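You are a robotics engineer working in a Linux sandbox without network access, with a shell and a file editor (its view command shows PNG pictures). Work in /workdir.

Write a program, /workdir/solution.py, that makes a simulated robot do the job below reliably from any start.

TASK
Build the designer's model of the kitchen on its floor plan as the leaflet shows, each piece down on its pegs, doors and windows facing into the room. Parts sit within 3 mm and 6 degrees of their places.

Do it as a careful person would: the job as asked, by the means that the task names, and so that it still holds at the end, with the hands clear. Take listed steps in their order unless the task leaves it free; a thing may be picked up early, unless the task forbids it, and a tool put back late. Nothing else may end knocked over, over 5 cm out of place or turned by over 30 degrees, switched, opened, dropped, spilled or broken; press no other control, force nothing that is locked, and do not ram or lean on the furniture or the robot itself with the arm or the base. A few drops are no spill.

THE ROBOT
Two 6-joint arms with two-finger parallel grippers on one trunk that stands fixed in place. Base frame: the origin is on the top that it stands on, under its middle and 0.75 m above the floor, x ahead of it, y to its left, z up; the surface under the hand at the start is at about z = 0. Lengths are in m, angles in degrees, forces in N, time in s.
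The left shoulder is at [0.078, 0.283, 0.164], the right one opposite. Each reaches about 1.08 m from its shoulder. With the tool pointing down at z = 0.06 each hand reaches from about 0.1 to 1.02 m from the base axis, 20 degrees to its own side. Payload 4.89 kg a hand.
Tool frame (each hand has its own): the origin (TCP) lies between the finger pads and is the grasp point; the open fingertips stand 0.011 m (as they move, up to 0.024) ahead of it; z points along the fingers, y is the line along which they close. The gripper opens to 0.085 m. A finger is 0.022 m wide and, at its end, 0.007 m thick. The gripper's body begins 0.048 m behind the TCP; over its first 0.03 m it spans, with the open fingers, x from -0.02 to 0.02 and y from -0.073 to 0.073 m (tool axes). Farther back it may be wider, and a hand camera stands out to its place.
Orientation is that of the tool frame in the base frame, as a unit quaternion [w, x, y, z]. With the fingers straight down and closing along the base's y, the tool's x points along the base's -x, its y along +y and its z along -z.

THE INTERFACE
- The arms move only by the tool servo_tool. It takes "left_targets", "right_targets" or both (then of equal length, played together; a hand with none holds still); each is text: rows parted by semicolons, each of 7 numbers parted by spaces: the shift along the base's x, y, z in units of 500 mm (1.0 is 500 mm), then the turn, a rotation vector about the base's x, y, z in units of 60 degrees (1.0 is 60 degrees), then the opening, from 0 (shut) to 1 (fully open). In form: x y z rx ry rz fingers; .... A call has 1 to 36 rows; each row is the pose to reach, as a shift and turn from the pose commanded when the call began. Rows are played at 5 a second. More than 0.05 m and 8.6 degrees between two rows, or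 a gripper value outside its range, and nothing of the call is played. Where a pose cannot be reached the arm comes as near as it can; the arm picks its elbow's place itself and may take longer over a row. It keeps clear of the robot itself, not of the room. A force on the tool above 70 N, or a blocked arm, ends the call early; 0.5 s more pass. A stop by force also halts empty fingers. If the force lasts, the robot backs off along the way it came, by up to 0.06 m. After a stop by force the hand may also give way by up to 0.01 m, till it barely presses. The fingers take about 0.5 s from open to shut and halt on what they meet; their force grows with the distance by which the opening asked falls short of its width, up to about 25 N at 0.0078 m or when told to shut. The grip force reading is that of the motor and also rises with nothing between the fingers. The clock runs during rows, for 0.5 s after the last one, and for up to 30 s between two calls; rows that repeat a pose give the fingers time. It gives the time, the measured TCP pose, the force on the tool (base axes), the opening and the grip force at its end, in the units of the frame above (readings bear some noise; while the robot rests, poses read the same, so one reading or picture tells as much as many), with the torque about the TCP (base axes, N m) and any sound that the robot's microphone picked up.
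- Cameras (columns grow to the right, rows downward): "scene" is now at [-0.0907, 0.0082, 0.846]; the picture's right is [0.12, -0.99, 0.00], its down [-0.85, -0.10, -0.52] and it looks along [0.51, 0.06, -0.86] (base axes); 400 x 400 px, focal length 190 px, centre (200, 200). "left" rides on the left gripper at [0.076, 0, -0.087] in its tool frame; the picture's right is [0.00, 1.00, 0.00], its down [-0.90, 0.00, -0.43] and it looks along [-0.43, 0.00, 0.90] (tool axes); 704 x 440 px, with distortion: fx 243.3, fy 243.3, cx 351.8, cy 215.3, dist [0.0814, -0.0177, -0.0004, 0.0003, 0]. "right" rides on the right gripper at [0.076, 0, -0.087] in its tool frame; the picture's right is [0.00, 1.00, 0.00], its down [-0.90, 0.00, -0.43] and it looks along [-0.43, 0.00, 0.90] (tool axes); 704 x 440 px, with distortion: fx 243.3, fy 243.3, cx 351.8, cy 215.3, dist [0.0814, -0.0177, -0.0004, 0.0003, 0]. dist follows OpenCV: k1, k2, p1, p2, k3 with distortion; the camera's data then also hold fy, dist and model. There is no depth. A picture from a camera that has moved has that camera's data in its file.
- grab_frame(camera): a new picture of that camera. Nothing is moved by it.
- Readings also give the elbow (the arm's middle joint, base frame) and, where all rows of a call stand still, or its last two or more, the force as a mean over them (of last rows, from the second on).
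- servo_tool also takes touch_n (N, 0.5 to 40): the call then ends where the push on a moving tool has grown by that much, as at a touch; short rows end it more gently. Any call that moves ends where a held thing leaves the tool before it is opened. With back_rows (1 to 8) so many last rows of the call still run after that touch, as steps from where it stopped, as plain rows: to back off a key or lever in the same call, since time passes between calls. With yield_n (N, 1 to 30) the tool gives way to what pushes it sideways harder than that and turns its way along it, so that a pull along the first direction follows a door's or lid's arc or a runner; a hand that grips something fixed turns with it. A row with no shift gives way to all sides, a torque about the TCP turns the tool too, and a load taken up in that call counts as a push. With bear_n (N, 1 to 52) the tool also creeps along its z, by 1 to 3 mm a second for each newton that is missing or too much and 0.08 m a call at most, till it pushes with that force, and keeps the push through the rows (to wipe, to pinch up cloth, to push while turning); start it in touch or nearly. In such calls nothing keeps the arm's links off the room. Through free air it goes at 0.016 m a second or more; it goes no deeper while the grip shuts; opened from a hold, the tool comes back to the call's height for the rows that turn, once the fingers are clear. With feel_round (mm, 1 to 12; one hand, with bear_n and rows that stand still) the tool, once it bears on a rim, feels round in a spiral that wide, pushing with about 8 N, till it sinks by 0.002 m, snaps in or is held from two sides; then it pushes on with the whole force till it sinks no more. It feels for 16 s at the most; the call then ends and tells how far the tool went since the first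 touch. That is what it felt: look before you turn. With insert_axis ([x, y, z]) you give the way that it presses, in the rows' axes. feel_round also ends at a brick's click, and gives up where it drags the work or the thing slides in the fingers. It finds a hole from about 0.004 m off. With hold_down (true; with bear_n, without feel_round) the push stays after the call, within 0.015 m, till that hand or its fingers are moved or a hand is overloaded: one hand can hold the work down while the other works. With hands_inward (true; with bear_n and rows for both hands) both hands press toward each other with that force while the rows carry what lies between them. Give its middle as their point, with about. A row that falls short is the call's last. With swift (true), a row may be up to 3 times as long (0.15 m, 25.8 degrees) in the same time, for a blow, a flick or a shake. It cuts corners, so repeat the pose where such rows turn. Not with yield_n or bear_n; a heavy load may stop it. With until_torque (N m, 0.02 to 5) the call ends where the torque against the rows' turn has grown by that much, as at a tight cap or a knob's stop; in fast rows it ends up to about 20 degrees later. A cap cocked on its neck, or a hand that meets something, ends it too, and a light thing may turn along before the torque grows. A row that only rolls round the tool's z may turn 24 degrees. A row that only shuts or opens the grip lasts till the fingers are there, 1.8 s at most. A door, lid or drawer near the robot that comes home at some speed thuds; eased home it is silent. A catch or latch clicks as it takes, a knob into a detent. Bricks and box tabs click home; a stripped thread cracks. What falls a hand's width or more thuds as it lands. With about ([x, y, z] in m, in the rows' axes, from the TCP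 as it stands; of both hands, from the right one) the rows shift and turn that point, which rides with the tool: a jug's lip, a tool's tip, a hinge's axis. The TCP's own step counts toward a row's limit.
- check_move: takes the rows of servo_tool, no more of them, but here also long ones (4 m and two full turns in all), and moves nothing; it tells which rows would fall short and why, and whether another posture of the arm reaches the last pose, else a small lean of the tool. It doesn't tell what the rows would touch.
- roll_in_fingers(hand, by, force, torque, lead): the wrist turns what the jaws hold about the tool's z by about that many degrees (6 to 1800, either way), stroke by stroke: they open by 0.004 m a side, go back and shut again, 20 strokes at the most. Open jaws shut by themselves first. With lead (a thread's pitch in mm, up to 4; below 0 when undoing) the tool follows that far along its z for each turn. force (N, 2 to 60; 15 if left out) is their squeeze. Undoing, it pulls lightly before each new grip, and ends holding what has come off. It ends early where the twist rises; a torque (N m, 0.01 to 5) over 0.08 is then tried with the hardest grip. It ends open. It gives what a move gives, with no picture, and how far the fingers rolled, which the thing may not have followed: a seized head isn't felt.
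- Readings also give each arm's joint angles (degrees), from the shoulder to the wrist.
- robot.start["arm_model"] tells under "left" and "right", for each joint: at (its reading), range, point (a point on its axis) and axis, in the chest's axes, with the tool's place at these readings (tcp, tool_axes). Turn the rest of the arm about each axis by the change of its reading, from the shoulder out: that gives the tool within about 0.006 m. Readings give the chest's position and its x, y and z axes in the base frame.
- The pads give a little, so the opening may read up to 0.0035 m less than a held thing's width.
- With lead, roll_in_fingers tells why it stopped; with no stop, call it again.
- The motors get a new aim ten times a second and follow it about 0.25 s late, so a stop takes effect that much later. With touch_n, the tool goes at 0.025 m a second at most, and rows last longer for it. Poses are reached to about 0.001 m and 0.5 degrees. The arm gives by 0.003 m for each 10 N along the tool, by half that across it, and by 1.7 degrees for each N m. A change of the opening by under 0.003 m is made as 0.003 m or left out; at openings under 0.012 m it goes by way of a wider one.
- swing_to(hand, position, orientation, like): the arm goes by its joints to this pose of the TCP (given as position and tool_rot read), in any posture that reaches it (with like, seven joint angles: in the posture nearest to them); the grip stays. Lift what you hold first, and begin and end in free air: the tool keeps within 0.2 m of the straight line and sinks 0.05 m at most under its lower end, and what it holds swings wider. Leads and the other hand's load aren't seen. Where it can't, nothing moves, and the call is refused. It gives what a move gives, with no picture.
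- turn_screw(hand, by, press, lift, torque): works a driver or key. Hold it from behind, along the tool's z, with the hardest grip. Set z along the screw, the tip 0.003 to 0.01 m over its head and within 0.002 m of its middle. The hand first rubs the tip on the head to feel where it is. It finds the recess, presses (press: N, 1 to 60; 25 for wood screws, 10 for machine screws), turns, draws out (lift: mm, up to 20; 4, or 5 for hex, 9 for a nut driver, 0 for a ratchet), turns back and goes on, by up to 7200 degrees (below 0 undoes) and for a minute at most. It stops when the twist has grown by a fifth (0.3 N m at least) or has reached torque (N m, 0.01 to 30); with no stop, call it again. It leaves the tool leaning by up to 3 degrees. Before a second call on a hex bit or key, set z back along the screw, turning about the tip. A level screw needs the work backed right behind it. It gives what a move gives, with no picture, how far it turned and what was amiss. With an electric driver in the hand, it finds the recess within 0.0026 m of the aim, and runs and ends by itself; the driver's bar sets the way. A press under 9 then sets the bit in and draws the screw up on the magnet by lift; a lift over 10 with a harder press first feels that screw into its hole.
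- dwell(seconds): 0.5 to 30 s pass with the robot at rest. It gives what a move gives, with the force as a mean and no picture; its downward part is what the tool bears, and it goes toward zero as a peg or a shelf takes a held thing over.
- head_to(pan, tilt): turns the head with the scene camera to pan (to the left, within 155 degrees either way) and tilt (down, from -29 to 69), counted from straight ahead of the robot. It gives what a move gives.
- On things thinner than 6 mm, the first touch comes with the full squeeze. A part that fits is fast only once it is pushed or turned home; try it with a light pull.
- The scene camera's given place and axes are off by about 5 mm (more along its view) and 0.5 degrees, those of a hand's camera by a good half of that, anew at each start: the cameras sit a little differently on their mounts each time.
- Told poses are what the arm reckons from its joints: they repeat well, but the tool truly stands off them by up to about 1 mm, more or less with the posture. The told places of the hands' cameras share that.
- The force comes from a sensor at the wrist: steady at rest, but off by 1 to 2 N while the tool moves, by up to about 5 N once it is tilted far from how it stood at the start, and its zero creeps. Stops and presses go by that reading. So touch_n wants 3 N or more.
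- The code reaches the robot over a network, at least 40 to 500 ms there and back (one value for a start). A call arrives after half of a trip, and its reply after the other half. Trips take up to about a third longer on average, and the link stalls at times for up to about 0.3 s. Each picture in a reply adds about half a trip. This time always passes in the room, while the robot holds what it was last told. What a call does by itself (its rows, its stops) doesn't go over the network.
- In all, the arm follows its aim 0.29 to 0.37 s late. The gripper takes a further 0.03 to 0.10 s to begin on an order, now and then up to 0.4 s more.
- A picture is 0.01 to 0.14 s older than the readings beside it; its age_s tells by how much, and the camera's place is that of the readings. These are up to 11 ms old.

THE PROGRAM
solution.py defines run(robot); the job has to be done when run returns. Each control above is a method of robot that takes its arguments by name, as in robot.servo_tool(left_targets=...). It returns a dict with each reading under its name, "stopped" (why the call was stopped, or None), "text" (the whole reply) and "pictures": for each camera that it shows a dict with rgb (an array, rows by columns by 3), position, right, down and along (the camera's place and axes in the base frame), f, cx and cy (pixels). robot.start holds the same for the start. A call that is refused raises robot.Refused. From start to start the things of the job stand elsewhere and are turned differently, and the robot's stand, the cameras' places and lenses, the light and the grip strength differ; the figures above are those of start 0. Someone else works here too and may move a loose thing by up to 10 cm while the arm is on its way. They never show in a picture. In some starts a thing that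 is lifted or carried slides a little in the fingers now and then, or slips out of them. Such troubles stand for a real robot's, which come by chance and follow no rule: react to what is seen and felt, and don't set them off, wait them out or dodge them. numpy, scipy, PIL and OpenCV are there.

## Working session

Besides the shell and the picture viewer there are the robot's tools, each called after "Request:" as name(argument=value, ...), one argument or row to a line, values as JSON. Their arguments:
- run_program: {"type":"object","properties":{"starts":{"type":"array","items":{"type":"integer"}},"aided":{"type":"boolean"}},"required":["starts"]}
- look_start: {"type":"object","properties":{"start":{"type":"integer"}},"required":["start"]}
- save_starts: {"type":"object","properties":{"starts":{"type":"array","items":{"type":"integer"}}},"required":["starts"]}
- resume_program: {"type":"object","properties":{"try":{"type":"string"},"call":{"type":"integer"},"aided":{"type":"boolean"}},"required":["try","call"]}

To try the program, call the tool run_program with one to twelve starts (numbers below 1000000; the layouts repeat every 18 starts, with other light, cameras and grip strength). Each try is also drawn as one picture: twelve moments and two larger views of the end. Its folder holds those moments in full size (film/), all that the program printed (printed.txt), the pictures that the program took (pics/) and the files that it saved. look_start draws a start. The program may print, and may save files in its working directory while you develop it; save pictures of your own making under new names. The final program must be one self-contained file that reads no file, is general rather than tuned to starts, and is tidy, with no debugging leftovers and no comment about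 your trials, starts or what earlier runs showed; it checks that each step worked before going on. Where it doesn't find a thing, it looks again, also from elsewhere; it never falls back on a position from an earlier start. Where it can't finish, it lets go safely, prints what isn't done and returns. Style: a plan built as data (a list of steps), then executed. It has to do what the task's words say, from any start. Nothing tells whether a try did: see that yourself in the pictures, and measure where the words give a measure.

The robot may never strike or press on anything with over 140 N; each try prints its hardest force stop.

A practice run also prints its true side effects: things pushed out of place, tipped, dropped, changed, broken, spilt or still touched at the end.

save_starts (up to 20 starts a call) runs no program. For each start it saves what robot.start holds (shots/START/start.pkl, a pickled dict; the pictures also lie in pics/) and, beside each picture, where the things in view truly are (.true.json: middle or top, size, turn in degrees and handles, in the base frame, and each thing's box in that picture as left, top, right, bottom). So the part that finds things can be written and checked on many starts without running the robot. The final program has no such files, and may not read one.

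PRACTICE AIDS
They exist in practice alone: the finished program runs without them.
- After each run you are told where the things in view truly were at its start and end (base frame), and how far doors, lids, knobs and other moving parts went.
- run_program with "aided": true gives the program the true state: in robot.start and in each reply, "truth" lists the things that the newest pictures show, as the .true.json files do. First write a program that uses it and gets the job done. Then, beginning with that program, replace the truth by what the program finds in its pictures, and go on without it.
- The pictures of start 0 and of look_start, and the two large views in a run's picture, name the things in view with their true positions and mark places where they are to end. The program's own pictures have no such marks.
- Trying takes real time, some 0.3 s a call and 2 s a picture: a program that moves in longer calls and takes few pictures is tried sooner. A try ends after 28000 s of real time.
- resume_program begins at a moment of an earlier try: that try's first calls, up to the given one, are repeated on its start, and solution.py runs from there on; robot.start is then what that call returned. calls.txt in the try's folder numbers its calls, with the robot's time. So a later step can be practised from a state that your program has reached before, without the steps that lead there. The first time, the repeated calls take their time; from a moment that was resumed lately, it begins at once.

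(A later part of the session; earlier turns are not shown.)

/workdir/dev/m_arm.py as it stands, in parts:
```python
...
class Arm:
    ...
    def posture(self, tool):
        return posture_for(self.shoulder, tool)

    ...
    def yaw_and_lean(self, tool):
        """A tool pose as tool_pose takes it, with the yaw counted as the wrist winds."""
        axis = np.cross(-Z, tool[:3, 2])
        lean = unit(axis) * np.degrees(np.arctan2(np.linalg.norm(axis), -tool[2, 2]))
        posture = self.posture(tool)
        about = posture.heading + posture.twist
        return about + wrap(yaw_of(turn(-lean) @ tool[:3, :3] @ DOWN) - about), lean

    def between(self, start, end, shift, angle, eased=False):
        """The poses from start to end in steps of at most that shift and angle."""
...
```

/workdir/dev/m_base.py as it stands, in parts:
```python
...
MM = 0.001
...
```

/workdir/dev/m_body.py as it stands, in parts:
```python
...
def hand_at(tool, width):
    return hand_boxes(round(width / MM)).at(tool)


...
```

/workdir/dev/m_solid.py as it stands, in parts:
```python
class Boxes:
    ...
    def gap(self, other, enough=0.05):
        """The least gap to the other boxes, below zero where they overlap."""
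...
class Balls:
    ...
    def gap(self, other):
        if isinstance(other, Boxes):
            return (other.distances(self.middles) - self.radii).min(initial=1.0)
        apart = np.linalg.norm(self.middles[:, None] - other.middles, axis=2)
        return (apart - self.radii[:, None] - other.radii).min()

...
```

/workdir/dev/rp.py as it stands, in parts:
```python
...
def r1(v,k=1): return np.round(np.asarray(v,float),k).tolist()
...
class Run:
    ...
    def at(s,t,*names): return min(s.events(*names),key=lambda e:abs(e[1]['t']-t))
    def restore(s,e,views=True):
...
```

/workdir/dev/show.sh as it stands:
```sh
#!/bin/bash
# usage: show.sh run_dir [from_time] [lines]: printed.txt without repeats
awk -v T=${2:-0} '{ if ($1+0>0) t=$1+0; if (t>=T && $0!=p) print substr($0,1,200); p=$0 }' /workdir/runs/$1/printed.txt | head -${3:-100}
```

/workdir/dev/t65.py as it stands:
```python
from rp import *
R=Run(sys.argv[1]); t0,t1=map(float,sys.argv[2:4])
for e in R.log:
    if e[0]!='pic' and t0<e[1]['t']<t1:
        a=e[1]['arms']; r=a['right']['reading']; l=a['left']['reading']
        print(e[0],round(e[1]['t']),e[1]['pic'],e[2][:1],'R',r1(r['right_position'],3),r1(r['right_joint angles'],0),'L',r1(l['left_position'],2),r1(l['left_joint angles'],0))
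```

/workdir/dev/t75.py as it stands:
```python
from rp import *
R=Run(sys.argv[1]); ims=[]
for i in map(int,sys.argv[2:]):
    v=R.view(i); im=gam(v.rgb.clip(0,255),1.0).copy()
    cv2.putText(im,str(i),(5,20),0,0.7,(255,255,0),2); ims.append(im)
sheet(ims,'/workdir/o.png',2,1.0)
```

View /workdir/o.png

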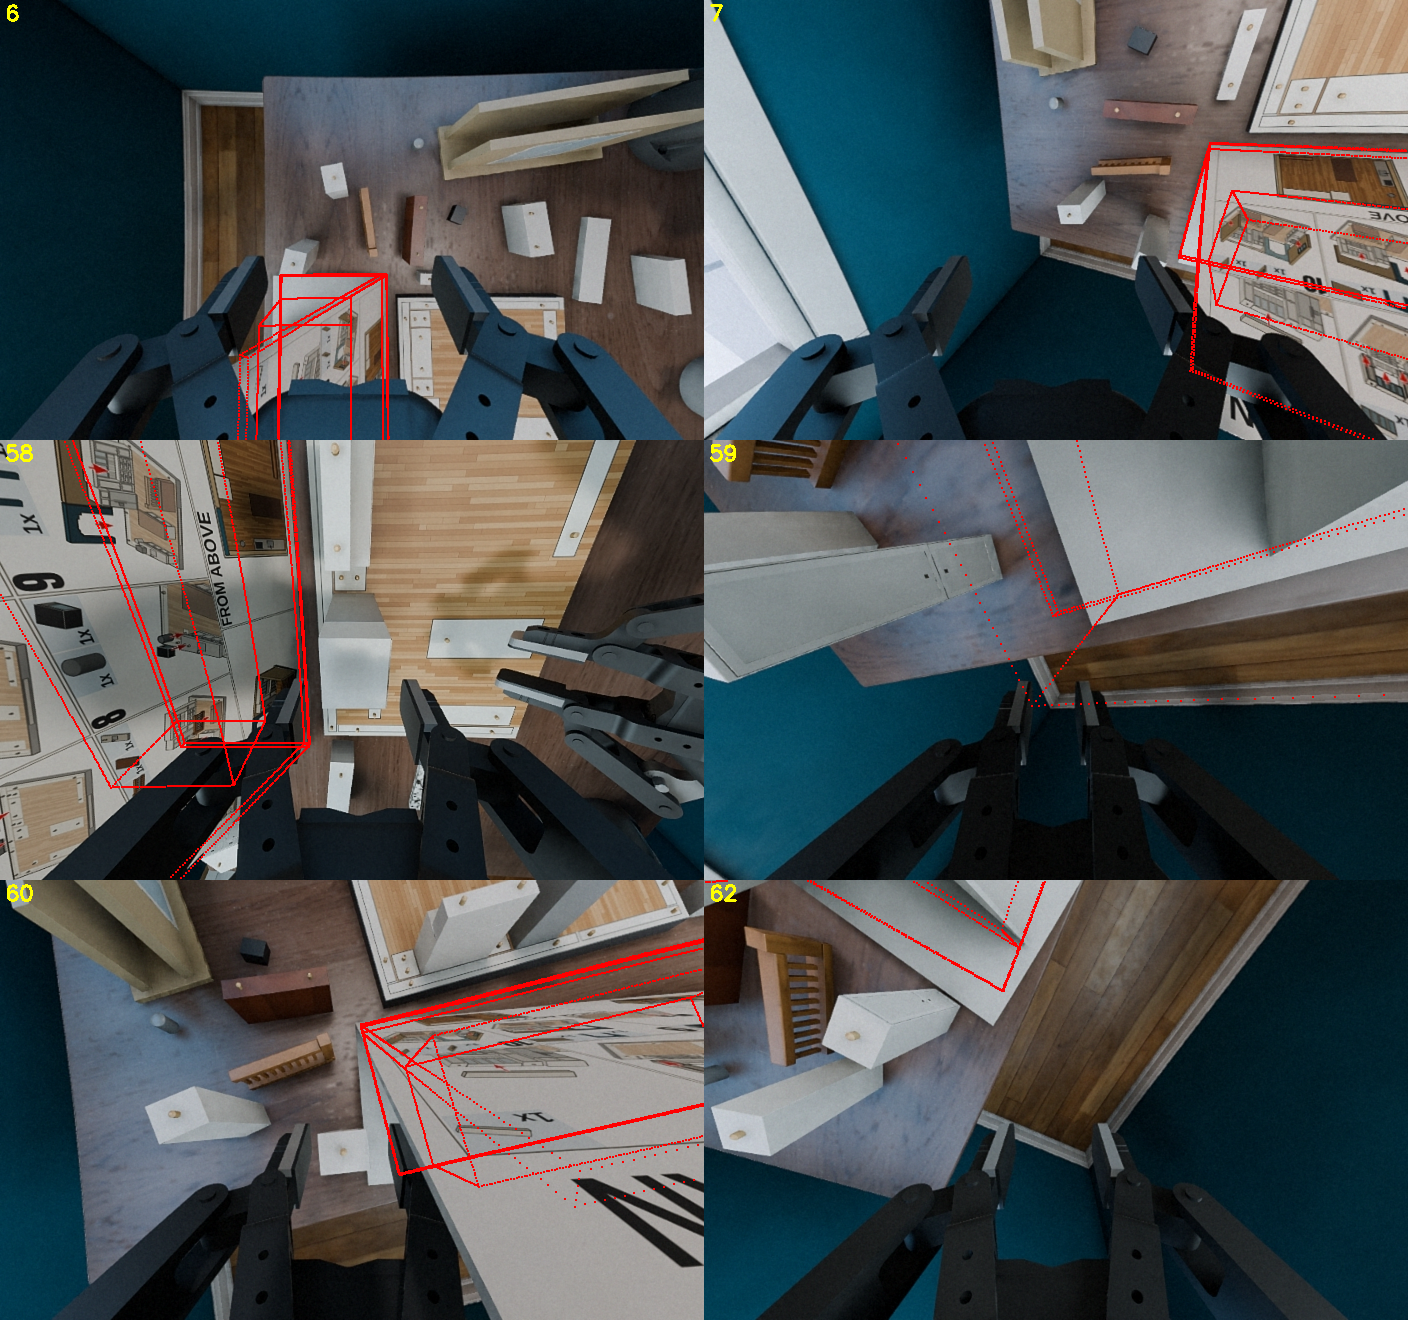

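```bash
cd /workdir && cat > dev/t77.py <<'EOF'
from rp import *
R=Run(sys.argv[1]); e=R.at(438,'face'); b=R.restore(e,False); a=b.by['right']
e2=R.at(465,'note'); goal=e2[1]['arms']['right']['aim']
l=b.by['left']; l.aim=e2[1]['arms']['left']['aim']; l.reading=e2[1]['arms']['left']['reading']
print(a.yaw_and_lean(goal))
way=b.way(a,goal); L=b.site.leaflet
prev=a.aim
for c in way:
    print('corner',r1(c[:3,3],3),a.yaw_and_lean(c))
    for p in a.between(prev,c,0.02,8):
        po=a.posture(p); 
        print('  ',r1(p[:3,3],3),'hand %.0f'%(hand_at(p,0.024).gap(L)/MM),'wrist %.0f'%(po.wrist.gap(L)/MM),'fore %.0f'%(po.fore.gap(L)/MM))
    prev=c
EOF
python dev/t77.py 018_start7 | tail -50; awk '$2>436 && $2<484' runs/018_start7/calls.txt
```

```text
   [0.347, -0.135, 0.246] hand 50 wrist 353 fore 560
   [0.348, -0.144, 0.251] hand 50 wrist 353 fore 567
   [0.349, -0.153, 0.257] hand 50 wrist 352 fore 574
   [0.35, -0.162, 0.262] hand 50 wrist 351 fore 580
   [0.351, -0.171, 0.268] hand 50 wrist 350 fore 586
   [0.352, -0.18, 0.274] hand 50 wrist 350 fore 591
   [0.352, -0.189, 0.279] hand 50 wrist 349 fore 596
   [0.353, -0.198, 0.285] hand 50 wrist 349 fore 601
   [0.354, -0.207, 0.291] hand 50 wrist 348 fore 605
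   [0.355, -0.216, 0.296] hand 50 wrist 349 fore 608
   [0.356, -0.225, 0.302] hand 50 wrist 349 fore 612
   [0.357, -0.234, 0.307] hand 50 wrist 350 fore 614
   [0.357, -0.243, 0.313] hand 50 wrist 351 fore 617
   [0.358, -0.252, 0.319] hand 50 wrist 352 fore 619
   [0.359, -0.261, 0.324] hand 50 wrist 354 fore 620
   [0.36, -0.27, 0.33] hand 50 wrist 356 fore 622
corner [0.661, -0.258, 0.215] (np.float64(-22.360744396342856), array([-5.18137882,  4.34666931,  0.        ]))
   [0.378, -0.269, 0.323] hand 50 wrist 338 fore 606
   [0.395, -0.269, 0.316] hand 50 wrist 320 fore 590
   [0.413, -0.268, 0.31] hand 50 wrist 302 fore 574
   [0.431, -0.267, 0.303] hand 50 wrist 284 fore 557
   [0.449, -0.267, 0.296] hand 50 wrist 267 fore 541
   [0.466, -0.266, 0.289] hand 50 wrist 250 fore 524
   [0.484, -0.265, 0.283] hand 50 wrist 233 fore 508
   [0.502, -0.264, 0.276] hand 50 wrist 217 fore 492
   [0.519, -0.264, 0.269] hand 50 wrist 201 fore 475
   [0.537, -0.263, 0.262] hand 50 wrist 185 fore 459
   [0.555, -0.262, 0.255] hand 50 wrist 171 fore 443
   [0.573, -0.262, 0.249] hand 50 wrist 157 fore 426
   [0.59, -0.261, 0.242] hand 50 wrist 145 fore 410
   [0.608, -0.26, 0.235] hand 50 wrist 133 fore 395
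   [0.626, -0.26, 0.228] hand 43 wrist 124 fore 379
   [0.643, -0.259, 0.221] hand 34 wrist 116 fore 363
   [0.661, -0.258, 0.215] hand 34 wrist 110 fore 348
corner [0.736, -0.258, 0.065] (np.float64(-22.360744396342845), array([-5.18137882,  4.34666931,  0.        ]))
   [0.669, -0.258, 0.198] hand 29 wrist 97 fore 335
   [0.678, -0.258, 0.181] hand 36 wrist 86 fore 322
   [0.686, -0.258, 0.165] hand 31 wrist 76 fore 310
   [0.694, -0.258, 0.148] hand 30 wrist 68 fore 297
   [0.703, -0.258, 0.131] hand 34 wrist 62 fore 284
   [0.711, -0.258, 0.115] hand 30 wrist 59 fore 272
   [0.719, -0.258, 0.098] hand 28 wrist 60 fore 260
   [0.728, -0.258, 0.081] hand 28 wrist 63 fore 248
   [0.736, -0.258, 0.065] hand 34 wrist 58 fore 237
corner [0.736, -0.158, 0.065] (np.float64(-22.36074439634284), array([-25.18137882,   4.34666931,   0.        ]))
   [0.736, -0.238, 0.065] hand 24 wrist 38 fore 213
   [0.736, -0.218, 0.065] hand 18 wrist 27 fore 189
   [0.736, -0.198, 0.065] hand 20 wrist 25 fore 165
   [0.736, -0.178, 0.065] hand 22 wrist 22 fore 141
   [0.736, -0.158, 0.065] hand 21 wrist 20 fore 118
188 436.3 s servo_tool
189 438.5 s servo_tool
190 438.8 s grab_frame
191 443.0 s servo_tool
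192 447.0 s servo_tool
193 454.3 s servo_tool
194 457.5 s servo_tool
195 460.7 s servo_tool
196 463.0 s servo_tool
197 465.2 s servo_tool
198 465.5 s grab_frame
199 474.2 s servo_tool
200 476.6 s servo_tool
201 479.2 s servo_tool
202 480.5 s servo_tool
203 480.8 s grab_frame
```

```bash
cd /workdir && dev/show.sh 018_start3 0 400 | grep -n -i "island" | head -5; dev/show.sh 018_start3 0 140 | grep -v "^ *[0-9]* detect" | cut -c1-190 | sed -n 1,130p
```

```text
80:  964 PICK island base left [0.33,0.32,0.02] w48 o64 contact [0.0,0.0,28.0] lean 0 merit 1.00
86: 1042   stands island base True 0.97/0.96/110 [-0.0,0.4,0.0][0.4,0.2,-0.0] looks 0 true [-1.7,0.2,0.5] 0
105: 1225 PICK island top left [0.19,0.35,0.0] w55 o71 contact [0.0,8.0,7.0] lean 45 merit -0.36
107:At the island top: the fingers don't get to the island top.
108: 1294 examine island top True 0.96 -> 0.93 [0.19,0.35,0.0] true-est [-0.4,0.6,0.0] -180
   26 calibrate 0.99 [-0.6,0.1,1.8] [-0.04,0.01,0.04]
   58 calibrate 0.98 [-0.6,0.1,1.6] [-0.05,0.02,0.04]
   80 calibrate 0.98 [2.3,-0.8,9.0] [0.03,0.02,0.48]
  113 calibrate 0.98 [2.4,-1.3,8.7] [-0.05,0.04,0.35]
  113 survey [0.353,0.041] -87.6 missing [] []
  157 face drawer chest True looks 1
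  157 PICK drawer chest right [0.3,-0.2,0.02] w33 o49 contact [-0.0,0.0,35.0] lean 0 merit 1.00
  174   over 0.89 true-est [-0.2,-0.5,0.0] 0
  197   sight* 0.93 0.95 0.99/1.00/181 at [-0.1,1.1,16.1][0.2,-0.3,-0.1] slid [0.2,-0.0,-0.2][0.4,-0.4,0.0] sd0.2 true [-0.3,-0.3,-0.3] -0
  202   sight* 0.92 0.95 0.92/0.92/180 at [-0.4,-0.2,8.3][-0.3,0.2,-0.1] slid [-0.1,0.2,0.4][0.3,-0.2,-0.0] sd0.3 true [-0.2,-0.1,-0.1] -0
  213   push True [0.3,-0.3,-0.5] -0.3 [0.3,-0.5,-0.4] -0.6 [0.3,-0.6,-0.3] -0.0 [-0.7,-1.6,4.6] 1.2
  213   sight* 0.88 0.95 0.91/0.92/176 at [0.3,-0.1,0.1][-0.2,-0.1,-0.2] slid [0.1,-0.2,0.3][0.1,-0.3,-0.1] sd0.3 true [-0.6,-0.8,0.2] -0
  219   stands drawer chest True 1.00/1.00/76 [-0.5,0.1,0.5][0.0,0.4,-0.1] looks 0 true [-0.6,-0.6,0.0] -0
  236 face fridge True looks 1
  236 PICK fridge left [0.54,0.49,0.05] w50 o66 contact [0.0,-0.0,83.0] lean 0 merit 1.00
  251   over 0.91 true-est [-0.6,-0.8,-0.0] 0
  280   sight* 0.96 0.90 0.88/0.81/226 at [-0.2,-0.3,15.4][-0.1,0.1,-0.4] slid [-0.6,-0.3,-0.4][-0.1,-0.0,-0.1] sd0.2 true [-0.3,0.2,-0.2] -0
  285   sight* 0.95 0.90 0.89/0.88/216 at [-0.1,-0.2,8.5][-0.2,0.1,-0.0] slid [-0.7,0.1,-0.2][-0.1,-0.0,-0.2] sd0.2 true [-0.2,0.3,0.0] 0
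  296   push True [-0.2,-0.1,-0.2] 0.3 [-0.4,-0.4,-0.1] -0.1 [-0.3,-0.1,-0.1] 0.2 [-0.4,-0.1,2.6] 1.5
  296   sight* 0.98 0.90 0.90/0.94/170 at [0.0,-0.1,-0.1][-0.0,0.1,0.0] slid [-0.4,0.1,-0.5][0.0,-0.1,-0.2] sd0.2 true [-0.2,-0.8,-0.8] 0
  302   stands fridge True 0.95/0.94/110 [0.1,0.1,-0.9][-0.1,-0.0,0.1] looks 0 true [-0.7,-0.2,0.0] 1
  318 face beadboard niche True looks 1
  318 PICK beadboard niche right [0.36,-0.26,0.01] w18 o28 contact [-20.0,0.0,16.0] lean 22 merit 0.51
  337   over 0.85 true-est [-1.0,-0.3,0.5] 0
  368   sight* 0.88 0.93 0.99/0.99/94 at [-0.3,0.9,15.8][0.2,-0.0,0.1] slid [-0.5,0.2,0.4][-0.0,-0.1,0.0] sd0.3 true [-0.2,-0.1,-0.5] -0
  373   sight* 0.90 0.94 1.00/1.00/95 at [0.4,0.3,7.9][0.3,0.5,-0.0] slid [-0.4,-0.2,0.1][0.0,0.3,-0.0] sd0.3 true [-0.5,-0.5,-0.5] -0
  385   push True [-0.2,0.4,-0.5] 0.2 [0.3,0.0,-0.9] 0.1 [0.2,0.2,-0.7] 0.0 [-0.7,-0.6,5.2] 1.5
  385   sight* 0.91 0.93 0.93/0.89/69 at [-0.3,0.7,-0.2][0.1,-0.2,0.0] slid [0.3,-0.1,-0.6][-0.1,0.2,-0.0] sd0.4 true [-0.6,-0.5,0.1] -0
  391   stands beadboard niche True 0.98/0.98/82 [-0.1,0.7,-0.0][-0.1,-0.3,0.0] looks 0 true [0.1,0.4,0.5] -0
  391 PICK fridge cupboard left [0.58,0.33,0.02] w50 o66 contact [0.0,-0.0,17.0] lean 0 merit 1.00
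At the fridge cupboard: the fridge cupboard isn't where it was.
  433 examine fridge cupboard False 0.91 -> 0.35 [0.63,0.34,0.02] true-est [46.0,-12.1,-0.0] -98
  463 face fridge cupboard True looks 1
  463 PICK fridge cupboard left [0.67,0.33,0.02] w42 o58 contact [0.0,0.0,17.0] lean 0 merit 1.00
  480   over 0.92 true-est [-0.1,-0.4,0.0] -0
  509   sight* 0.89 0.94 0.94/0.95/88 at [0.4,-0.4,16.0][0.2,0.3,-0.1] slid [-0.1,-0.3,0.1][0.0,0.4,0.0] sd0.2 true [-0.4,-0.1,0.2] -0
  514   sight* 0.89 0.93 0.97/0.97/88 at [-0.0,0.2,8.1][0.1,0.1,0.3] slid [0.1,-0.1,-0.5][0.1,0.5,0.1] sd0.2 true [-1.1,0.0,-0.4] 0
  525   push True [-0.5,0.2,-0.4] 0.4 [-0.1,-0.1,-0.5] 0.4 [-0.1,0.1,-0.3] 0.2 [-0.2,0.1,2.5] 1.1
  525   sight* 0.89 0.92 0.95/0.95/77 at [-0.0,0.0,-0.0][0.1,0.1,0.2] slid [0.0,-0.4,-0.6][0.1,0.4,0.0] sd0.2 true [-1.0,0.1,-0.2] 0
  530   stands fridge cupboard True 0.94/0.94/84 [-0.3,0.1,-0.5][0.0,0.1,0.3] looks 0 true [-0.8,0.0,0.0] 1
  546 face pantry True looks 1
  546 PICK pantry right [0.42,-0.27,0.06] w33 o49 contact [-0.0,0.0,112.0] lean 0 merit 0.94
  558   over 0.93 true-est [-0.6,0.2,0.5] -0
  591   sight* 0.98 0.92 0.94/0.96/137 at [8.6,-7.4,92.3][0.1,-0.1,0.1] slid [-0.4,-0.2,0.0][0.1,0.2,-0.1] sd0.3 true [-0.2,0.4,0.4] 1
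  602   sight* 0.95 0.95 0.93/0.93/113 at [0.1,1.5,7.6][0.2,-0.0,0.2] slid [0.0,0.4,0.0][0.2,0.2,0.0] sd0.5 true [0.0,0.3,0.0] 1
  613   push True [0.5,0.3,0.4] -0.1 [0.1,0.2,0.5] -0.3 [0.0,-0.2,0.8] -0.4 [-0.3,-0.7,4.6] 1.3
  613   sight* 0.95 0.96 0.85/0.88/100 at [-0.4,-1.2,0.0][-0.4,0.1,-0.2] slid [-0.3,-0.3,-0.1][-0.2,0.4,-0.0] sd0.5 true [0.0,0.3,0.5] -0
  619   stands pantry True 0.76/0.76/42 [0.4,0.4,0.6][-0.5,-0.3,0.0] looks 0 true [-0.4,0.0,0.5] -0
  635 face china cupboard True looks 1
  635 PICK china cupboard right [0.55,-0.35,0.02] w22 o38 contact [-0.0,0.0,32.0] lean 0 merit 1.00
  651   over 0.95 true-est [-0.4,0.3,0.5] 0
  687   sight* 0.91 0.90 0.85/0.85/127 at [9.4,-0.2,15.9][-0.2,-0.1,-0.1] slid [0.4,-0.6,0.0][-0.1,-0.3,-0.1] sd0.2 true [-0.6,-1.0,-0.3] -0
  692   sight* 0.96 0.91 0.91/0.92/114 at [-0.0,-0.3,7.9][-0.1,-0.3,-0.1] slid [0.5,-0.4,-0.2][-0.0,-0.5,-0.0] sd0.2 true [0.1,-0.6,-0.6] -0
  704   push True [0.1,0.6,0.4] -0.1 [0.1,0.3,0.0] -0.3 [-0.4,0.4,0.3] -0.4 [-0.3,0.1,2.9] 1.4
  704   sight* 0.92 0.92 0.97/0.97/120 at [-0.3,0.1,0.3][-0.1,-0.1,0.0] slid [0.1,0.3,0.3][0.0,-0.2,-0.0] sd0.2 true [0.0,-0.5,0.1] -0
  709   stands china cupboard True 0.92/0.90/72 [-0.2,0.2,0.4][0.1,0.2,-0.1] looks 0 true [-0.0,0.4,0.5] -0
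  729 face pantry True looks 1
  729 PICK pantry right [0.31,-0.33,0.06] w33 o49 contact [-0.0,0.0,110.0] lean 0 merit 1.00
  744   over 0.86 true-est [-0.5,-0.5,0.5] 0
  770   sight* 0.92 0.87 0.92/0.89/144 at [9.8,-0.9,15.8][-0.2,-0.1,-0.5] slid [0.6,-0.3,-0.2][-0.1,-0.0,-0.1] sd0.2 true [-0.0,-0.8,0.0] 0
  776   sight* 0.87 0.93 0.86/0.82/125 at [0.3,1.1,7.7][0.5,-0.1,0.3] slid [0.2,-0.2,-0.5][0.1,-0.1,0.1] sd0.3 true [0.3,-0.6,-0.5] 0
  787   push True [0.2,-0.2,0.3] 0.4 [-0.1,-0.2,0.1] 0.4 [0.2,-0.2,0.5] 0.3 [-0.8,-0.8,3.5] 1.7
  787   sight* 0.90 0.93 0.94/0.90/119 at [0.1,-0.3,-0.0][-0.3,-0.1,-0.4] slid [0.4,-0.3,-0.8][-0.0,0.0,0.0] sd0.4 true [-0.3,-0.6,-0.3] 0
  792   stands pantry True 1.00/1.00/68 [-0.8,-0.4,0.4][-0.3,0.3,-0.1] looks 0 true [0.1,-0.2,0.5] -0
  792 PICK crown molding right [0.1,-0.23,0.01] w33 o49 contact [-29.0,0.0,9.0] lean 22 merit 0.04
  818   over 0.68 true-est [-0.7,0.3,0.0] -180
  863   sight* 0.93 0.93 0.82/0.83/236 at [0.4,0.1,15.6][0.7,-0.5,-0.0] slid [1.2,-0.0,-0.7][0.4,-0.3,0.0] sd0.2 true [0.6,-1.1,-0.9] 180
  868   sight* 0.93 0.93 0.80/0.81/235 at [0.3,-0.1,8.0][0.1,0.0,-0.1] slid [1.0,0.3,-0.4][0.3,-0.3,0.1] sd0.2 true [-0.3,-0.9,-0.2] 180
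  879   push True [0.1,-0.6,-0.4] 0.0 [0.1,0.1,-0.4] -0.1 [0.3,0.0,-0.3] -0.1 [-0.1,-0.6,3.1] 1.4
  879   sight* 0.96 0.93 0.78/0.83/219 at [-0.2,0.1,0.4][0.2,-0.2,-0.1] slid [0.7,-0.1,-0.5][0.4,-0.2,0.0] sd0.2 true [0.3,-1.2,-0.6] 180
  884   stands crown molding True 0.98/0.93/125 [-2.3,0.6,2.2][-0.0,0.7,0.1] looks 0 true [-0.8,-0.2,0.0] 180
  884 PICK knee wall right [0.48,-0.25,0.03] w20 o36 contact [-0.0,0.0,43.0] lean 0 merit 1.00
  913   over 0.87 true-est None
  943   sight* 0.90 0.96 0.97/0.96/149 at [0.3,0.7,16.1][-0.1,0.4,0.1] slid [-0.4,0.5,0.6][-0.1,0.2,0.2] sd0.3 true None
  948   sight* 0.91 0.97 0.96/0.95/150 at [-0.5,-0.4,8.0][-0.0,-0.2,0.0] slid [0.1,0.4,0.3][-0.1,0.1,0.2] sd0.3 true None
  959   push True [-0.3,0.0,0.4] -0.0 [0.0,0.3,0.6] -0.1 [-0.7,0.0,0.5] -0.3 [-1.2,-1.7,3.4] 1.3
  959   sight* 0.91 0.98 0.97/0.96/149 at [-0.6,0.0,0.3][-0.0,0.2,0.0] slid [0.1,0.4,0.5][-0.1,0.2,0.2] sd0.3 true None
  964   stands knee wall True 0.87/0.84/93 [-0.3,-0.0,0.9][0.0,0.7,0.2] looks 0 true None
  964 PICK island base left [0.33,0.32,0.02] w48 o64 contact [0.0,0.0,28.0] lean 0 merit 1.00
  984   over 0.88 true-est [-0.3,-0.7,0.5] -0
 1019   sight* 0.93 0.85 0.86/0.82/233 at [-0.5,-0.7,16.4][0.2,0.3,-0.6] slid [0.5,-0.3,0.2][0.3,0.1,0.1] sd0.2 true [-0.8,0.1,0.2] 0
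 1024   sight* 0.95 0.87 0.87/0.84/232 at [-0.4,0.1,9.0][0.2,-0.3,-0.1] slid [0.4,-0.2,0.7][0.1,0.1,0.1] sd0.2 true [-1.6,-0.1,0.3] 0
 1036   push True [0.3,0.0,0.2] 0.1 [0.7,0.2,-0.1] -0.2 [0.6,0.5,-0.3] 0.2 [-0.6,0.3,4.9] 2.0
 1036   sight* 0.98 0.87 0.87/0.86/229 at [0.5,-0.0,0.2][0.4,-0.2,-0.1] slid [0.5,-0.2,0.3][0.0,-0.1,0.1] sd0.2 true [-1.3,-0.1,0.5] 0
 1042   stands island base True 0.97/0.96/110 [-0.0,0.4,0.0][0.4,0.2,-0.0] looks 0 true [-1.7,0.2,0.5] 0
 1042 PICK sink unit left [0.49,0.34,0.02] w32 o48 contact [0.0,0.0,26.0] lean 0 merit 1.00
 1068   over 0.97 true-est [-0.7,-0.0,0.5] 0
 1103   sight* 0.89 0.81 0.90/0.89/203 at [-0.3,-0.0,16.2][0.1,0.1,0.1] slid [0.3,-0.4,-0.6][-0.1,0.0,-0.0] sd0.2 true [-0.9,-0.0,0.2] 0
 1107   sight* 0.84 0.79 0.86/0.85/200 at [-0.5,0.0,7.3][-0.1,0.0,0.5] slid [0.0,-0.5,-0.7][-0.4,-0.0,0.3] sd0.3 true [-1.2,-0.0,-0.1] 0
 1115   push False [-0.2,0.2,0.3] 0.3 [-1.7,0.7,3.8] 1.1
 1117   sight* 0.88 0.80 0.86/0.85/203 at [0.4,-0.0,9.2][0.2,0.1,-0.4] slid [0.1,-0.3,-0.5][-0.1,-0.0,-0.1] sd0.2 true [-0.9,-0.1,0.1] -0
 1129   push True [0.1,-0.1,-0.1] -0.3 [0.1,-0.2,0.2] 0.7 [0.4,0.0,0.2] 0.5 [-0.8,0.5,5.9] 1.0
 1129   sight* 0.93 0.80 0.83/0.81/149 at [-0.7,-0.2,-0.5][0.3,0.1,0.0] slid [0.2,-0.8,-0.7][-0.0,-0.1,-0.1] sd0.3 true [-0.9,-0.0,0.6] 0
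 1135   stands sink unit True 1.00/1.00/121 [-0.2,0.1,0.2][-0.0,0.1,0.2] looks 0 true [-0.7,0.6,0.5] 1
 1135 PICK balustrade right [0.53,-0.24,0.03] w12 o28 contact [-0.0,0.0,47.0] lean 0 merit 0.69
 1160   over 0.74 true-est None
 1190   sight* 0.77 0.92 0.77/0.71/260 at [-0.5,1.4,15.1][0.2,0.2,-0.3] slid [0.6,0.5,-1.3][0.4,0.1,-0.0] sd0.3 true None
 1195   sight* 0.76 0.88 0.79/0.74/263 at [0.6,0.2,8.5][-0.0,-0.0,0.3] slid [0.4,0.1,-1.1][0.1,-0.2,0.1] sd0.3 true None
 1205   push False [-0.2,0.1,1.0] 0.3 [-0.6,0.2,3.2] 1.2 [-0.6,0.0,5.8] 2.2
 1207   sight* 0.66 0.86 0.70/0.62/263 SLID 0.82/0.81/264 at [0.3,0.1,8.9][0.0,-0.3,0.5] slid [-1.8,-0.1,0.1][0.0,-0.5,-0.1] sd0.3 true None
 1219   push True [-0.8,0.2,1.1] 0.2 [-0.8,-0.3,0.5] -0.0 [-0.4,0.1,0.4] 0.2 [-0.6,0.8,3.6] 1.7
 1219   sight* 0.65 0.83 0.84/0.82/265 at [-0.3,0.1,0.2][0.3,-0.0,0.1] slid [-1.3,-0.2,-0.4][0.2,-0.6,0.0] sd0.3 true None
 1225   stands balustrade True 0.74/0.72/94 [0.2,-0.2,-0.6][0.0,0.1,-0.2] looks 0 true None
 1225 PICK island top left [0.19,0.35,0.0] w55 o71 contact [0.0,8.0,7.0] lean 45 merit -0.36
 1270   over 0.96 true-est [-0.9,0.2,0.0] -180
At the island top: the fingers don't get to the island top.
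 1294 examine island top True 0.96 -> 0.93 [0.19,0.35,0.0] true-est [-0.4,0.6,0.0] -180
 1294 PICK island top left [0.19,0.35,0.0] w55 o71 contact [0.0,8.0,7.0] lean 45 merit -0.36
 1331   over 0.85 true-est [-0.5,0.5,0.0] -180
At the island top: the fingers don't get to the island top.
 1350 examine island top True 0.85 -> 0.91 [0.19,0.35,0.0] true-est [-0.2,0.4,0.0] -180
 1350 PICK island top left [0.19,0.35,0.0] w55 o71 contact [0.0,42.0,7.0] lean 33 merit -0.72
 1398   over 0.95 true-est [-0.6,0.3,0.0] -180
 1406   set down [0.25,0.33,0.0]
 1424 STOPPED stopped in row 13 (left hand): the force on the tool changed by as much as was asked; the commanded pose now lies on the
 1450 examine island top True 0.95 -> 0.90 [0.25,0.32,0.0] true-est [-1.1,0.3,0.0] 180
 1450 PICK island top left [0.25,0.32,0.0] w55 o71 contact [0.0,2.0,7.0] lean 12 merit 0.58
 1464   over 0.90 true-est [-1.0,0.1,0.0] 180
 1495   sight* 0.84 0.79 0.98/0.98/200 at [-0.1,0.3,15.2][0.1,-0.4,-0.1] slid [-0.2,-0.6,-0.3][0.1,0.2,-0.0] sd0.1 true [-0.1,-0.2,-0.8] 180
 1500   sight* 0.89 0.63 0.92/0.79/200 at [0.3,-0.4,9.5][0.1,-0.1,-0.2] slid [-0.1,-0.7,0.1][-0.0,0.5,0.0] sd0.1 true [-0.3,0.2,-0.0] 180
 1505   push False [-1.5,2.5,10.4] 4.7
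 1507   sight* 0.90 0.66 0.84/0.71/198 SLID 0.85/0.83/196 at [0.9,-1.4,10.0][0.2,0.1,-0.1] slid [-0.2,0.6,0.4][-0.1,0.4,0.1] sd0.2 true [-0.7,0.5,-0.0] 180
 1512   push False [-2.1,3.8,12.3] 5.3
 1514   sight* 0.90 0.82 0.97/0.98/203 at [-0.3,1.7,9.3][0.1,-0.2,-0.2] slid [-0.0,-0.3,-0.2][-0.1,0.3,-0.0] sd0.1 true [-0.7,0.6,-1.0] 180
 1519   push False [-2.0,1.2,10.3] 4.6
 1521   sight* 0.91 0.76 0.94/0.95/200 at [1.6,0.3,9.6][0.1,0.0,0.5] slid [-0.3,-0.5,-0.1][-0.2,0.5,-0.0] sd0.1 true [-0.5,-0.6,-0.1] -180
 1527   push False [-1.5,2.0,11.7] 4.7
 1528   sight* 0.92 0.63 0.94/0.95/200 at [-0.7,0.3,9.4][0.1,0.2,-0.2] slid [0.2,-0.6,-0.3][-0.4,0.3,-0.0] sd0.1 true [-0.2,0.3,-1.2] 180
 1534   push False [-1.2,2.8,10.4] 4.3
 1535   sight* 0.90 0.64 0.94/0.95/200 at [0.2,1.3,9.2][0.1,-0.2,0.3] slid [0.1,-0.6,-0.1][-0.6,0.4,-0.0] sd0.1 true [-0.4,0.0,-0.9] -180
```

```bash
cd /workdir && cat > dev/t78.py <<'EOF'
from rp import *
# changes in the true places over the pictures
R=Run(sys.argv[1]); last={}
times={}
for e in R.log:
    if e[0]!='pic': times.setdefault(e[1]['pic'],e[1]['t'])
for i,p in enumerate(R.pics):
    for t in p[2] or []:
        if 'pantry' in t['name'] and len(sys.argv)<3: continue
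        if len(sys.argv)>2 and not any(a in t['name'] for a in sys.argv[2:]): continue
        c=np.array(t['centre']); k=t['name']
        if k in last and np.linalg.norm(c-last[k][0])>0.002: print(i,'t%s'%round(times.get(i+1,0)),p[1],k,'last seen',last[k][1],r1(last[k][0],3),'->',r1(c,3),round(t['yaw']))
        last[k]=c,i
EOF
python dev/t78.py 018_start3 "island base" floor "sink unit"; python dev/t65.py 018_start3 1030 1500 | cut -c1-200 | grep -v "^plan\|^face\|^mend"
```

```text
114 t0 left model island base last seen 113 [0.331, 0.323, 0.025] -> [0.295, 0.073, 0.061] -88
116 t0 left model island base last seen 115 [0.295, 0.073, 0.061] -> [0.295, 0.073, 0.053] -87
118 t0 left model island base last seen 117 [0.295, 0.073, 0.053] -> [0.295, 0.072, 0.045] -87
123 t0 left model sink unit last seen 122 [0.493, 0.337, 0.024] -> [0.295, 0.18, 0.06] -87
125 t0 left model sink unit last seen 124 [0.295, 0.18, 0.06] -> [0.295, 0.18, 0.051] -87
127 t0 left model sink unit last seen 126 [0.295, 0.18, 0.051] -> [0.295, 0.179, 0.053] -88
129 t0 left model sink unit last seen 128 [0.295, 0.179, 0.053] -> [0.295, 0.18, 0.044] -87
138 t0 right model island base last seen 137 [0.295, 0.072, 0.045] -> [0.297, 0.055, 0.048] -87
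300 t0 left model island base last seen 299 [0.302, 0.044, 0.047] -> [0.302, 0.04, 0.045] -88
sight_load 1036 118 ['left'] R [0.342, -0.091, 0.121] [18.0, -9.0, 0.0, 142.0, 146.0, 68.0, 18.0] L [0.3, 0.07, 0.05] [37.0, 5.0, 0.0, 133.0, 138.0, 90.0, -140.0]
stands 1042 121 ['island base'] R [0.342, -0.091, 0.121] [18.0, -9.0, 0.0, 142.0, 146.0, 68.0, 18.0] L [0.3, 0.07, 0.1] [37.0, -1.0, 0.0, 129.0, 128.0, 90.0, -140.0]
pick 1042 121 ['sink unit'] R [0.342, -0.091, 0.121] [18.0, -9.0, 0.0, 142.0, 146.0, 68.0, 18.0] L [0.3, 0.07, 0.1] [37.0, -1.0, 0.0, 129.0, 128.0, 90.0, -140.0]
approach 1042 121 ['sink unit'] R [0.342, -0.091, 0.121] [18.0, -9.0, 0.0, 142.0, 146.0, 68.0, 18.0] L [0.3, 0.07, 0.1] [37.0, -1.0, 0.0, 129.0, 128.0, 90.0, -140.0]
note 1063 122 [121] R [0.44, -0.42, 0.32] [-21.0, -19.0, 0.0, 109.0, 91.0, 90.0, -21.0] L [0.49, 0.34, 0.21] [-7.0, -6.0, 0.0, 116.0, 110.0, 90.0, 90.0]
note 1066 123 [122] R [0.44, -0.42, 0.32] [-21.0, -19.0, 0.0, 109.0, 91.0, 90.0, -21.0] L [0.49, 0.34, 0.08] [-7.0, 4.0, 0.0, 128.0, 132.0, 90.0, 90.0]
lifted 1076 123 ['left'] R [0.44, -0.42, 0.32] [-21.0, -19.0, 0.0, 109.0, 91.0, 90.0, -21.0] L [0.49, 0.34, 0.05] [-7.0, 8.0, 0.0, 131.0, 139.0, 90.0, 90.0]
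watch 1096 123 ['left'] R [0.44, -0.42, 0.32] [-21.0, -19.0, 0.0, 109.0, 91.0, 90.0, -21.0] L [0.3, 0.18, 0.07] [22.0, -10.0, 0.0, 144.0, 134.0, 90.0, -155.0]
sight_load 1103 123 ['left'] R [0.342, 0.014, 0.123] [33.0, 4.0, 0.0, 131.0, 154.0, 72.0, 34.0] L [0.3, 0.18, 0.07] [22.0, -10.0, 0.0, 144.0, 134.0, 90.0, -155.0]
sight_load 1107 125 ['left'] R [0.342, 0.014, 0.123] [33.0, 4.0, 0.0, 131.0, 154.0, 72.0, 34.0] L [0.3, 0.18, 0.06] [22.0, -9.0, 0.0, 144.0, 136.0, 90.0, -155.0]
push 1111 127 ['left'] R [0.342, 0.014, 0.123] [33.0, 4.0, 0.0, 131.0, 154.0, 72.0, 34.0] L [0.3, 0.18, 0.06] [22.0, -9.0, 0.0, 144.0, 136.0, 90.0, -156.0]
sight_load 1117 127 ['left'] R [0.342, 0.014, 0.123] [33.0, 4.0, 0.0, 131.0, 154.0, 72.0, 34.0] L [0.3, 0.18, 0.06] [22.0, -9.0, 0.0, 144.0, 135.0, 90.0, -156.0]
push 1121 129 ['left'] R [0.342, 0.014, 0.123] [33.0, 4.0, 0.0, 131.0, 154.0, 72.0, 34.0] L [0.3, 0.18, 0.06] [22.0, -9.0, 0.0, 144.0, 135.0, 90.0, -155.0]
sight_load 1129 129 ['left'] R [0.342, 0.014, 0.123] [33.0, 4.0, 0.0, 131.0, 154.0, 72.0, 34.0] L [0.3, 0.18, 0.05] [22.0, -8.0, 0.0, 145.0, 138.0, 90.0, -155.0]
stands 1135 132 ['sink unit'] R [0.342, 0.014, 0.123] [33.0, 4.0, 0.0, 131.0, 154.0, 72.0, 34.0] L [0.3, 0.18, 0.1] [22.0, -14.0, 0.0, 141.0, 126.0, 90.0, -155.0]
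pick 1135 132 ['balustrade'] R [0.342, 0.014, 0.123] [33.0, 4.0, 0.0, 131.0, 154.0, 72.0, 34.0] L [0.3, 0.18, 0.1] [22.0, -14.0, 0.0, 141.0, 126.0, 90.0, -155.0]
approach 1135 132 ['balustrade'] R [0.342, 0.014, 0.123] [33.0, 4.0, 0.0, 131.0, 154.0, 72.0, 34.0] L [0.3, 0.18, 0.1] [22.0, -14.0, 0.0, 141.0, 126.0, 90.0, -155.0]
note 1154 133 [132] R [0.525, -0.235, 0.209] [6.0, 2.0, 0.0, 108.0, 110.0, 90.0, 95.0] L [0.44, 0.42, 0.32] [-21.0, -19.0, 0.0, 109.0, 90.0, 90.0, -21.0]
note 1157 134 [133] R [0.526, -0.235, 0.092] [6.0, 11.0, 0.0, 118.0, 129.0, 90.0, 95.0] L [0.44, 0.42, 0.32] [-21.0, -19.0, 0.0, 109.0, 90.0, 90.0, -21.0]
lifted 1167 134 ['right'] R [0.525, -0.235, 0.076] [6.0, 12.0, 0.0, 119.0, 132.0, 90.0, 95.0] L [0.44, 0.42, 0.32] [-21.0, -19.0, 0.0, 109.0, 90.0, 90.0, -21.0]
watch 1179 134 ['right'] R [0.249, -0.068, 0.158] [42.0, -10.0, 0.0, 128.0, 118.0, 90.0, 130.0] L [0.44, 0.42, 0.32] [-21.0, -19.0, 0.0, 109.0, 90.0, 90.0, -21.0]
sight_load 1190 134 ['right'] R [0.249, -0.068, 0.158] [42.0, -10.0, 0.0, 128.0, 118.0, 90.0, 130.0] L [0.36, -0.14, 0.15] [43.0, 30.0, 0.0, 79.0, 90.0, 73.0, -62.0]
sight_load 1195 136 ['right'] R [0.248, -0.069, 0.152] [42.0, -9.0, 0.0, 128.0, 119.0, 90.0, 129.0] L [0.36, -0.14, 0.15] [43.0, 30.0, 0.0, 79.0, 90.0, 73.0, -62.0]
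push 1199 138 ['right'] R [0.248, -0.069, 0.152] [42.0, -9.0, 0.0, 128.0, 119.0, 90.0, 129.0] L [0.36, -0.14, 0.15] [43.0, 30.0, 0.0, 79.0, 90.0, 73.0, -62.0]
sight_load 1207 138 ['right'] R [0.248, -0.068, 0.152] [42.0, -9.0, 0.0, 128.0, 119.0, 90.0, 129.0] L [0.36, -0.14, 0.15] [43.0, 30.0, 0.0, 79.0, 90.0, 73.0, -62.0]
push 1211 140 ['right'] R [0.248, -0.068, 0.152] [42.0, -9.0, 0.0, 128.0, 119.0, 90.0, 130.0] L [0.36, -0.14, 0.15] [43.0, 30.0, 0.0, 79.0, 90.0, 73.0, -62.0]
sight_load 1219 140 ['right'] R [0.248, -0.068, 0.143] [42.0, -9.0, 0.0, 129.0, 121.0, 90.0, 130.0] L [0.36, -0.14, 0.15] [43.0, 30.0, 0.0, 79.0, 90.0, 73.0, -62.0]
stands 1225 143 ['balustrade'] R [0.248, -0.068, 0.17] [42.0, -11.0, 0.0, 126.0, 116.0, 90.0, 130.0] L [0.36, -0.14, 0.15] [43.0, 30.0, 0.0, 79.0, 90.0, 73.0, -62.0]
pick 1225 143 ['island top'] R [0.248, -0.068, 0.17] [42.0, -11.0, 0.0, 126.0, 116.0, 90.0, 130.0] L [0.36, -0.14, 0.15] [43.0, 30.0, 0.0, 79.0, 90.0, 73.0, -62.0]
approach 1225 143 ['island top'] R [0.248, -0.068, 0.17] [42.0, -11.0, 0.0, 126.0, 116.0, 90.0, 130.0] L [0.36, -0.14, 0.15] [43.0, 30.0, 0.0, 79.0, 90.0, 73.0, -62.0]
note 1265 144 [143] R [0.44, -0.42, 0.321] [-21.0, -19.0, 0.0, 109.0, 90.0, 90.0, -21.0] L [0.19, 0.34, 0.21] [38.0, -34.0, 0.0, 138.0, 78.0, 128.0, -52.0]
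note 1268 145 [144] R [0.44, -0.42, 0.321] [-21.0, -19.0, 0.0, 109.0, 90.0, 90.0, -21.0] L [0.19, 0.34, 0.05] [39.0, -13.0, 0.0, 156.0, 117.0, 128.0, -52.0]
examine 1270 145 ['island top'] R [0.44, -0.42, 0.321] [-21.0, -19.0, 0.0, 109.0, 90.0, 90.0, -21.0] L [0.19, 0.34, 0.05] [38.0, -13.0, 0.0, 156.0, 117.0, 128.0, -52.0]
note 1284 146 [145] R [0.44, -0.42, 0.321] [-21.0, -19.0, 0.0, 109.0, 90.0, 90.0, -21.0] L [0.18, 0.31, 0.09] [39.0, -24.0, 0.0, 151.0, 107.0, 122.0, 125.0]
note 1294 147 [146] R [0.44, -0.42, 0.321] [-21.0, -19.0, 0.0, 109.0, 90.0, 90.0, -21.0] L [0.23, 0.34, 0.09] [-1.0, -12.0, 0.0, 140.0, 93.0, 102.0, 163.0]
pick 1294 147 ['island top'] R [0.44, -0.42, 0.321] [-21.0, -19.0, 0.0, 109.0, 90.0, 90.0, -21.0] L [0.23, 0.34, 0.09] [-1.0, -12.0, 0.0, 140.0, 93.0, 102.0, 163.0]
approach 1294 147 ['island top'] R [0.44, -0.42, 0.321] [-21.0, -19.0, 0.0, 109.0, 90.0, 90.0, -21.0] L [0.23, 0.34, 0.09] [-1.0, -12.0, 0.0, 140.0, 93.0, 102.0, 163.0]
note 1326 148 [147] R [0.44, -0.42, 0.321] [-21.0, -19.0, 0.0, 109.0, 90.0, 90.0, -21.0] L [0.19, 0.34, 0.21] [39.0, -34.0, 0.0, 138.0, 78.0, 128.0, 128.0]
note 1329 149 [148] R [0.44, -0.42, 0.321] [-21.0, -19.0, 0.0, 109.0, 90.0, 90.0, -21.0] L [0.19, 0.34, 0.05] [39.0, -13.0, 0.0, 155.0, 117.0, 128.0, 129.0]
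examine 1331 149 ['island top'] R [0.44, -0.42, 0.321] [-21.0, -19.0, 0.0, 109.0, 90.0, 90.0, -21.0] L [0.19, 0.34, 0.05] [39.0, -13.0, 0.0, 155.0, 117.0, 128.0, 129.0]
note 1339 150 [149] R [0.44, -0.42, 0.321] [-21.0, -19.0, 0.0, 109.0, 90.0, 90.0, -21.0] L [0.18, 0.31, 0.09] [39.0, -24.0, 0.0, 151.0, 107.0, 121.0, 125.0]
note 1350 151 [150] R [0.44, -0.42, 0.321] [-21.0, -19.0, 0.0, 109.0, 90.0, 90.0, -21.0] L [0.23, 0.34, 0.09] [-0.0, -12.0, 0.0, 139.0, 92.0, 102.0, 163.0]
pick 1350 151 ['island top'] R [0.44, -0.42, 0.321] [-21.0, -19.0, 0.0, 109.0, 90.0, 90.0, -21.0] L [0.23, 0.34, 0.09] [-0.0, -12.0, 0.0, 139.0, 92.0, 102.0, 163.0]
approach 1350 151 ['island top'] R [0.44, -0.42, 0.321] [-21.0, -19.0, 0.0, 109.0, 90.0, 90.0, -21.0] L [0.23, 0.34, 0.09] [-0.0, -12.0, 0.0, 139.0, 92.0, 102.0, 163.0]
note 1393 152 [151] R [0.44, -0.42, 0.321] [-21.0, -19.0, 0.0, 109.0, 90.0, 90.0, -21.0] L [0.18, 0.31, 0.21] [37.0, -38.0, 0.0, 136.0, 82.0, 119.0, -58.0]
note 1396 153 [152] R [0.44, -0.42, 0.321] [-21.0, -19.0, 0.0, 109.0, 90.0, 90.0, -21.0] L [0.18, 0.31, 0.05] [37.0, -20.0, 0.0, 156.0, 118.0, 119.0, -58.0]
lifted 1406 153 ['left'] R [0.44, -0.42, 0.321] [-21.0, -19.0, 0.0, 109.0, 90.0, 90.0, -21.0] L [0.18, 0.31, 0.04] [37.0, -16.0, 0.0, 157.0, 124.0, 119.0, -58.0]
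set_down 1406 153 ['left'] R [0.44, -0.42, 0.321] [-21.0, -19.0, 0.0, 109.0, 90.0, 90.0, -21.0] L [0.18, 0.31, 0.04] [37.0, -16.0, 0.0, 157.0, 124.0, 119.0, -58.0]
examine 1428 154 ['island top'] R [0.44, -0.42, 0.321] [-21.0, -19.0, 0.0, 109.0, 90.0, 90.0, -21.0] L [0.3, 0.32, 0.05] [-6.0, -0.0, 0.0, 136.0, 102.0, 94.0, -5.0]
note 1439 155 [154] R [0.44, -0.42, 0.321] [-21.0, -19.0, 0.0, 109.0, 90.0, 90.0, -21.0] L [0.29, 0.31, 0.09] [4.0, -1.0, 0.0, 130.0, 93.0, 100.0, 167.0]
note 1450 156 [155] R [0.44, -0.42, 0.321] [-21.0, -19.0, 0.0, 109.0, 90.0, 90.0, -21.0] L [0.24, 0.28, 0.09] [36.0, -13.0, 0.0, 145.0, 114.0, 122.0, 121.0]
pick 1450 156 ['island top'] R [0.44, -0.42, 0.321] [-21.0, -19.0, 0.0, 109.0, 90.0, 90.0, -21.0] L [0.24, 0.28, 0.09] [36.0, -13.0, 0.0, 145.0, 114.0, 122.0, 121.0]
approach 1450 156 ['island top'] R [0.44, -0.42, 0.321] [-21.0, -19.0, 0.0, 109.0, 90.0, 90.0, -21.0] L [0.24, 0.28, 0.09] [36.0, -13.0, 0.0, 145.0, 114.0, 122.0, 121.0]
note 1459 157 [156] R [0.44, -0.42, 0.321] [-21.0, -19.0, 0.0, 109.0, 90.0, 90.0, -21.0] L [0.26, 0.32, 0.21] [-9.0, -38.0, 0.0, 133.0, 83.0, 92.0, -9.0]
note 1462 158 [157] R [0.44, -0.42, 0.321] [-21.0, -19.0, 0.0, 109.0, 90.0, 90.0, -21.0] L [0.26, 0.32, 0.05] [-9.0, -25.0, 0.0, 153.0, 116.0, 92.0, -9.0]
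lifted 1472 158 ['left'] R [0.44, -0.42, 0.321] [-21.0, -19.0, 0.0, 109.0, 90.0, 90.0, -21.0] L [0.26, 0.32, 0.04] [-10.0, -22.0, 0.0, 154.0, 120.0, 92.0, -9.0]
watch 1488 158 ['left'] R [0.44, -0.42, 0.321] [-21.0, -19.0, 0.0, 109.0, 90.0, 90.0, -21.0] L [0.29, 0.07, 0.1] [43.0, -2.0, 0.0, 135.0, 141.0, 98.0, -136.0]
sight_load 1495 158 ['left'] R [0.35, -0.052, 0.121] [24.0, -3.0, 0.0, 137.0, 149.0, 69.0, 24.0] L [0.29, 0.07, 0.1] [43.0, -2.0, 0.0, 135.0, 141.0, 98.0, -136.0]
sight_load 1500 160 ['left'] R [0.35, -0.052, 0.121] [24.0, -3.0, 0.0, 137.0, 149.0, 69.0, 24.0] L [0.29, 0.07, 0.1] [43.0, -2.0, 0.0, 135.0, 142.0, 99.0, -135.0]
```

```bash
cd /workdir && python dev/t75.py 018_start3 136 137 138 139 140 142; grep -n -i "moved\|someone\|slip" runs/018_start3/printed.txt | head; ls runs/018_start3; awk '$2>1188 && $2<1222' runs/018_start3/calls.txt | tr '\n' ';'
```

```text
calls.txt
film
film.png
log.pkl
pics
printed.txt
solution.py
500 1189.8 s servo_tool;501 1190.2 s grab_frame;502 1191.0 s grab_frame;503 1193.2 s servo_tool;504 1195.0 s servo_tool;505 1195.4 s grab_frame;506 1196.3 s grab_frame;507 1199.0 s servo_tool;508 1201.2 s servo_tool;509 1203.0 s servo_tool;510 1204.9 s servo_tool;511 1206.8 s servo_tool;512 1207.3 s grab_frame;513 1208.1 s grab_frame;514 1210.8 s servo_tool;515 1213.3 s servo_tool;516 1215.2 s servo_tool;517 1217.0 s servo_tool;518 1219.2 s servo_tool;519 1219.5 s grab_frame;520 1220.4 s grab_frame;
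```

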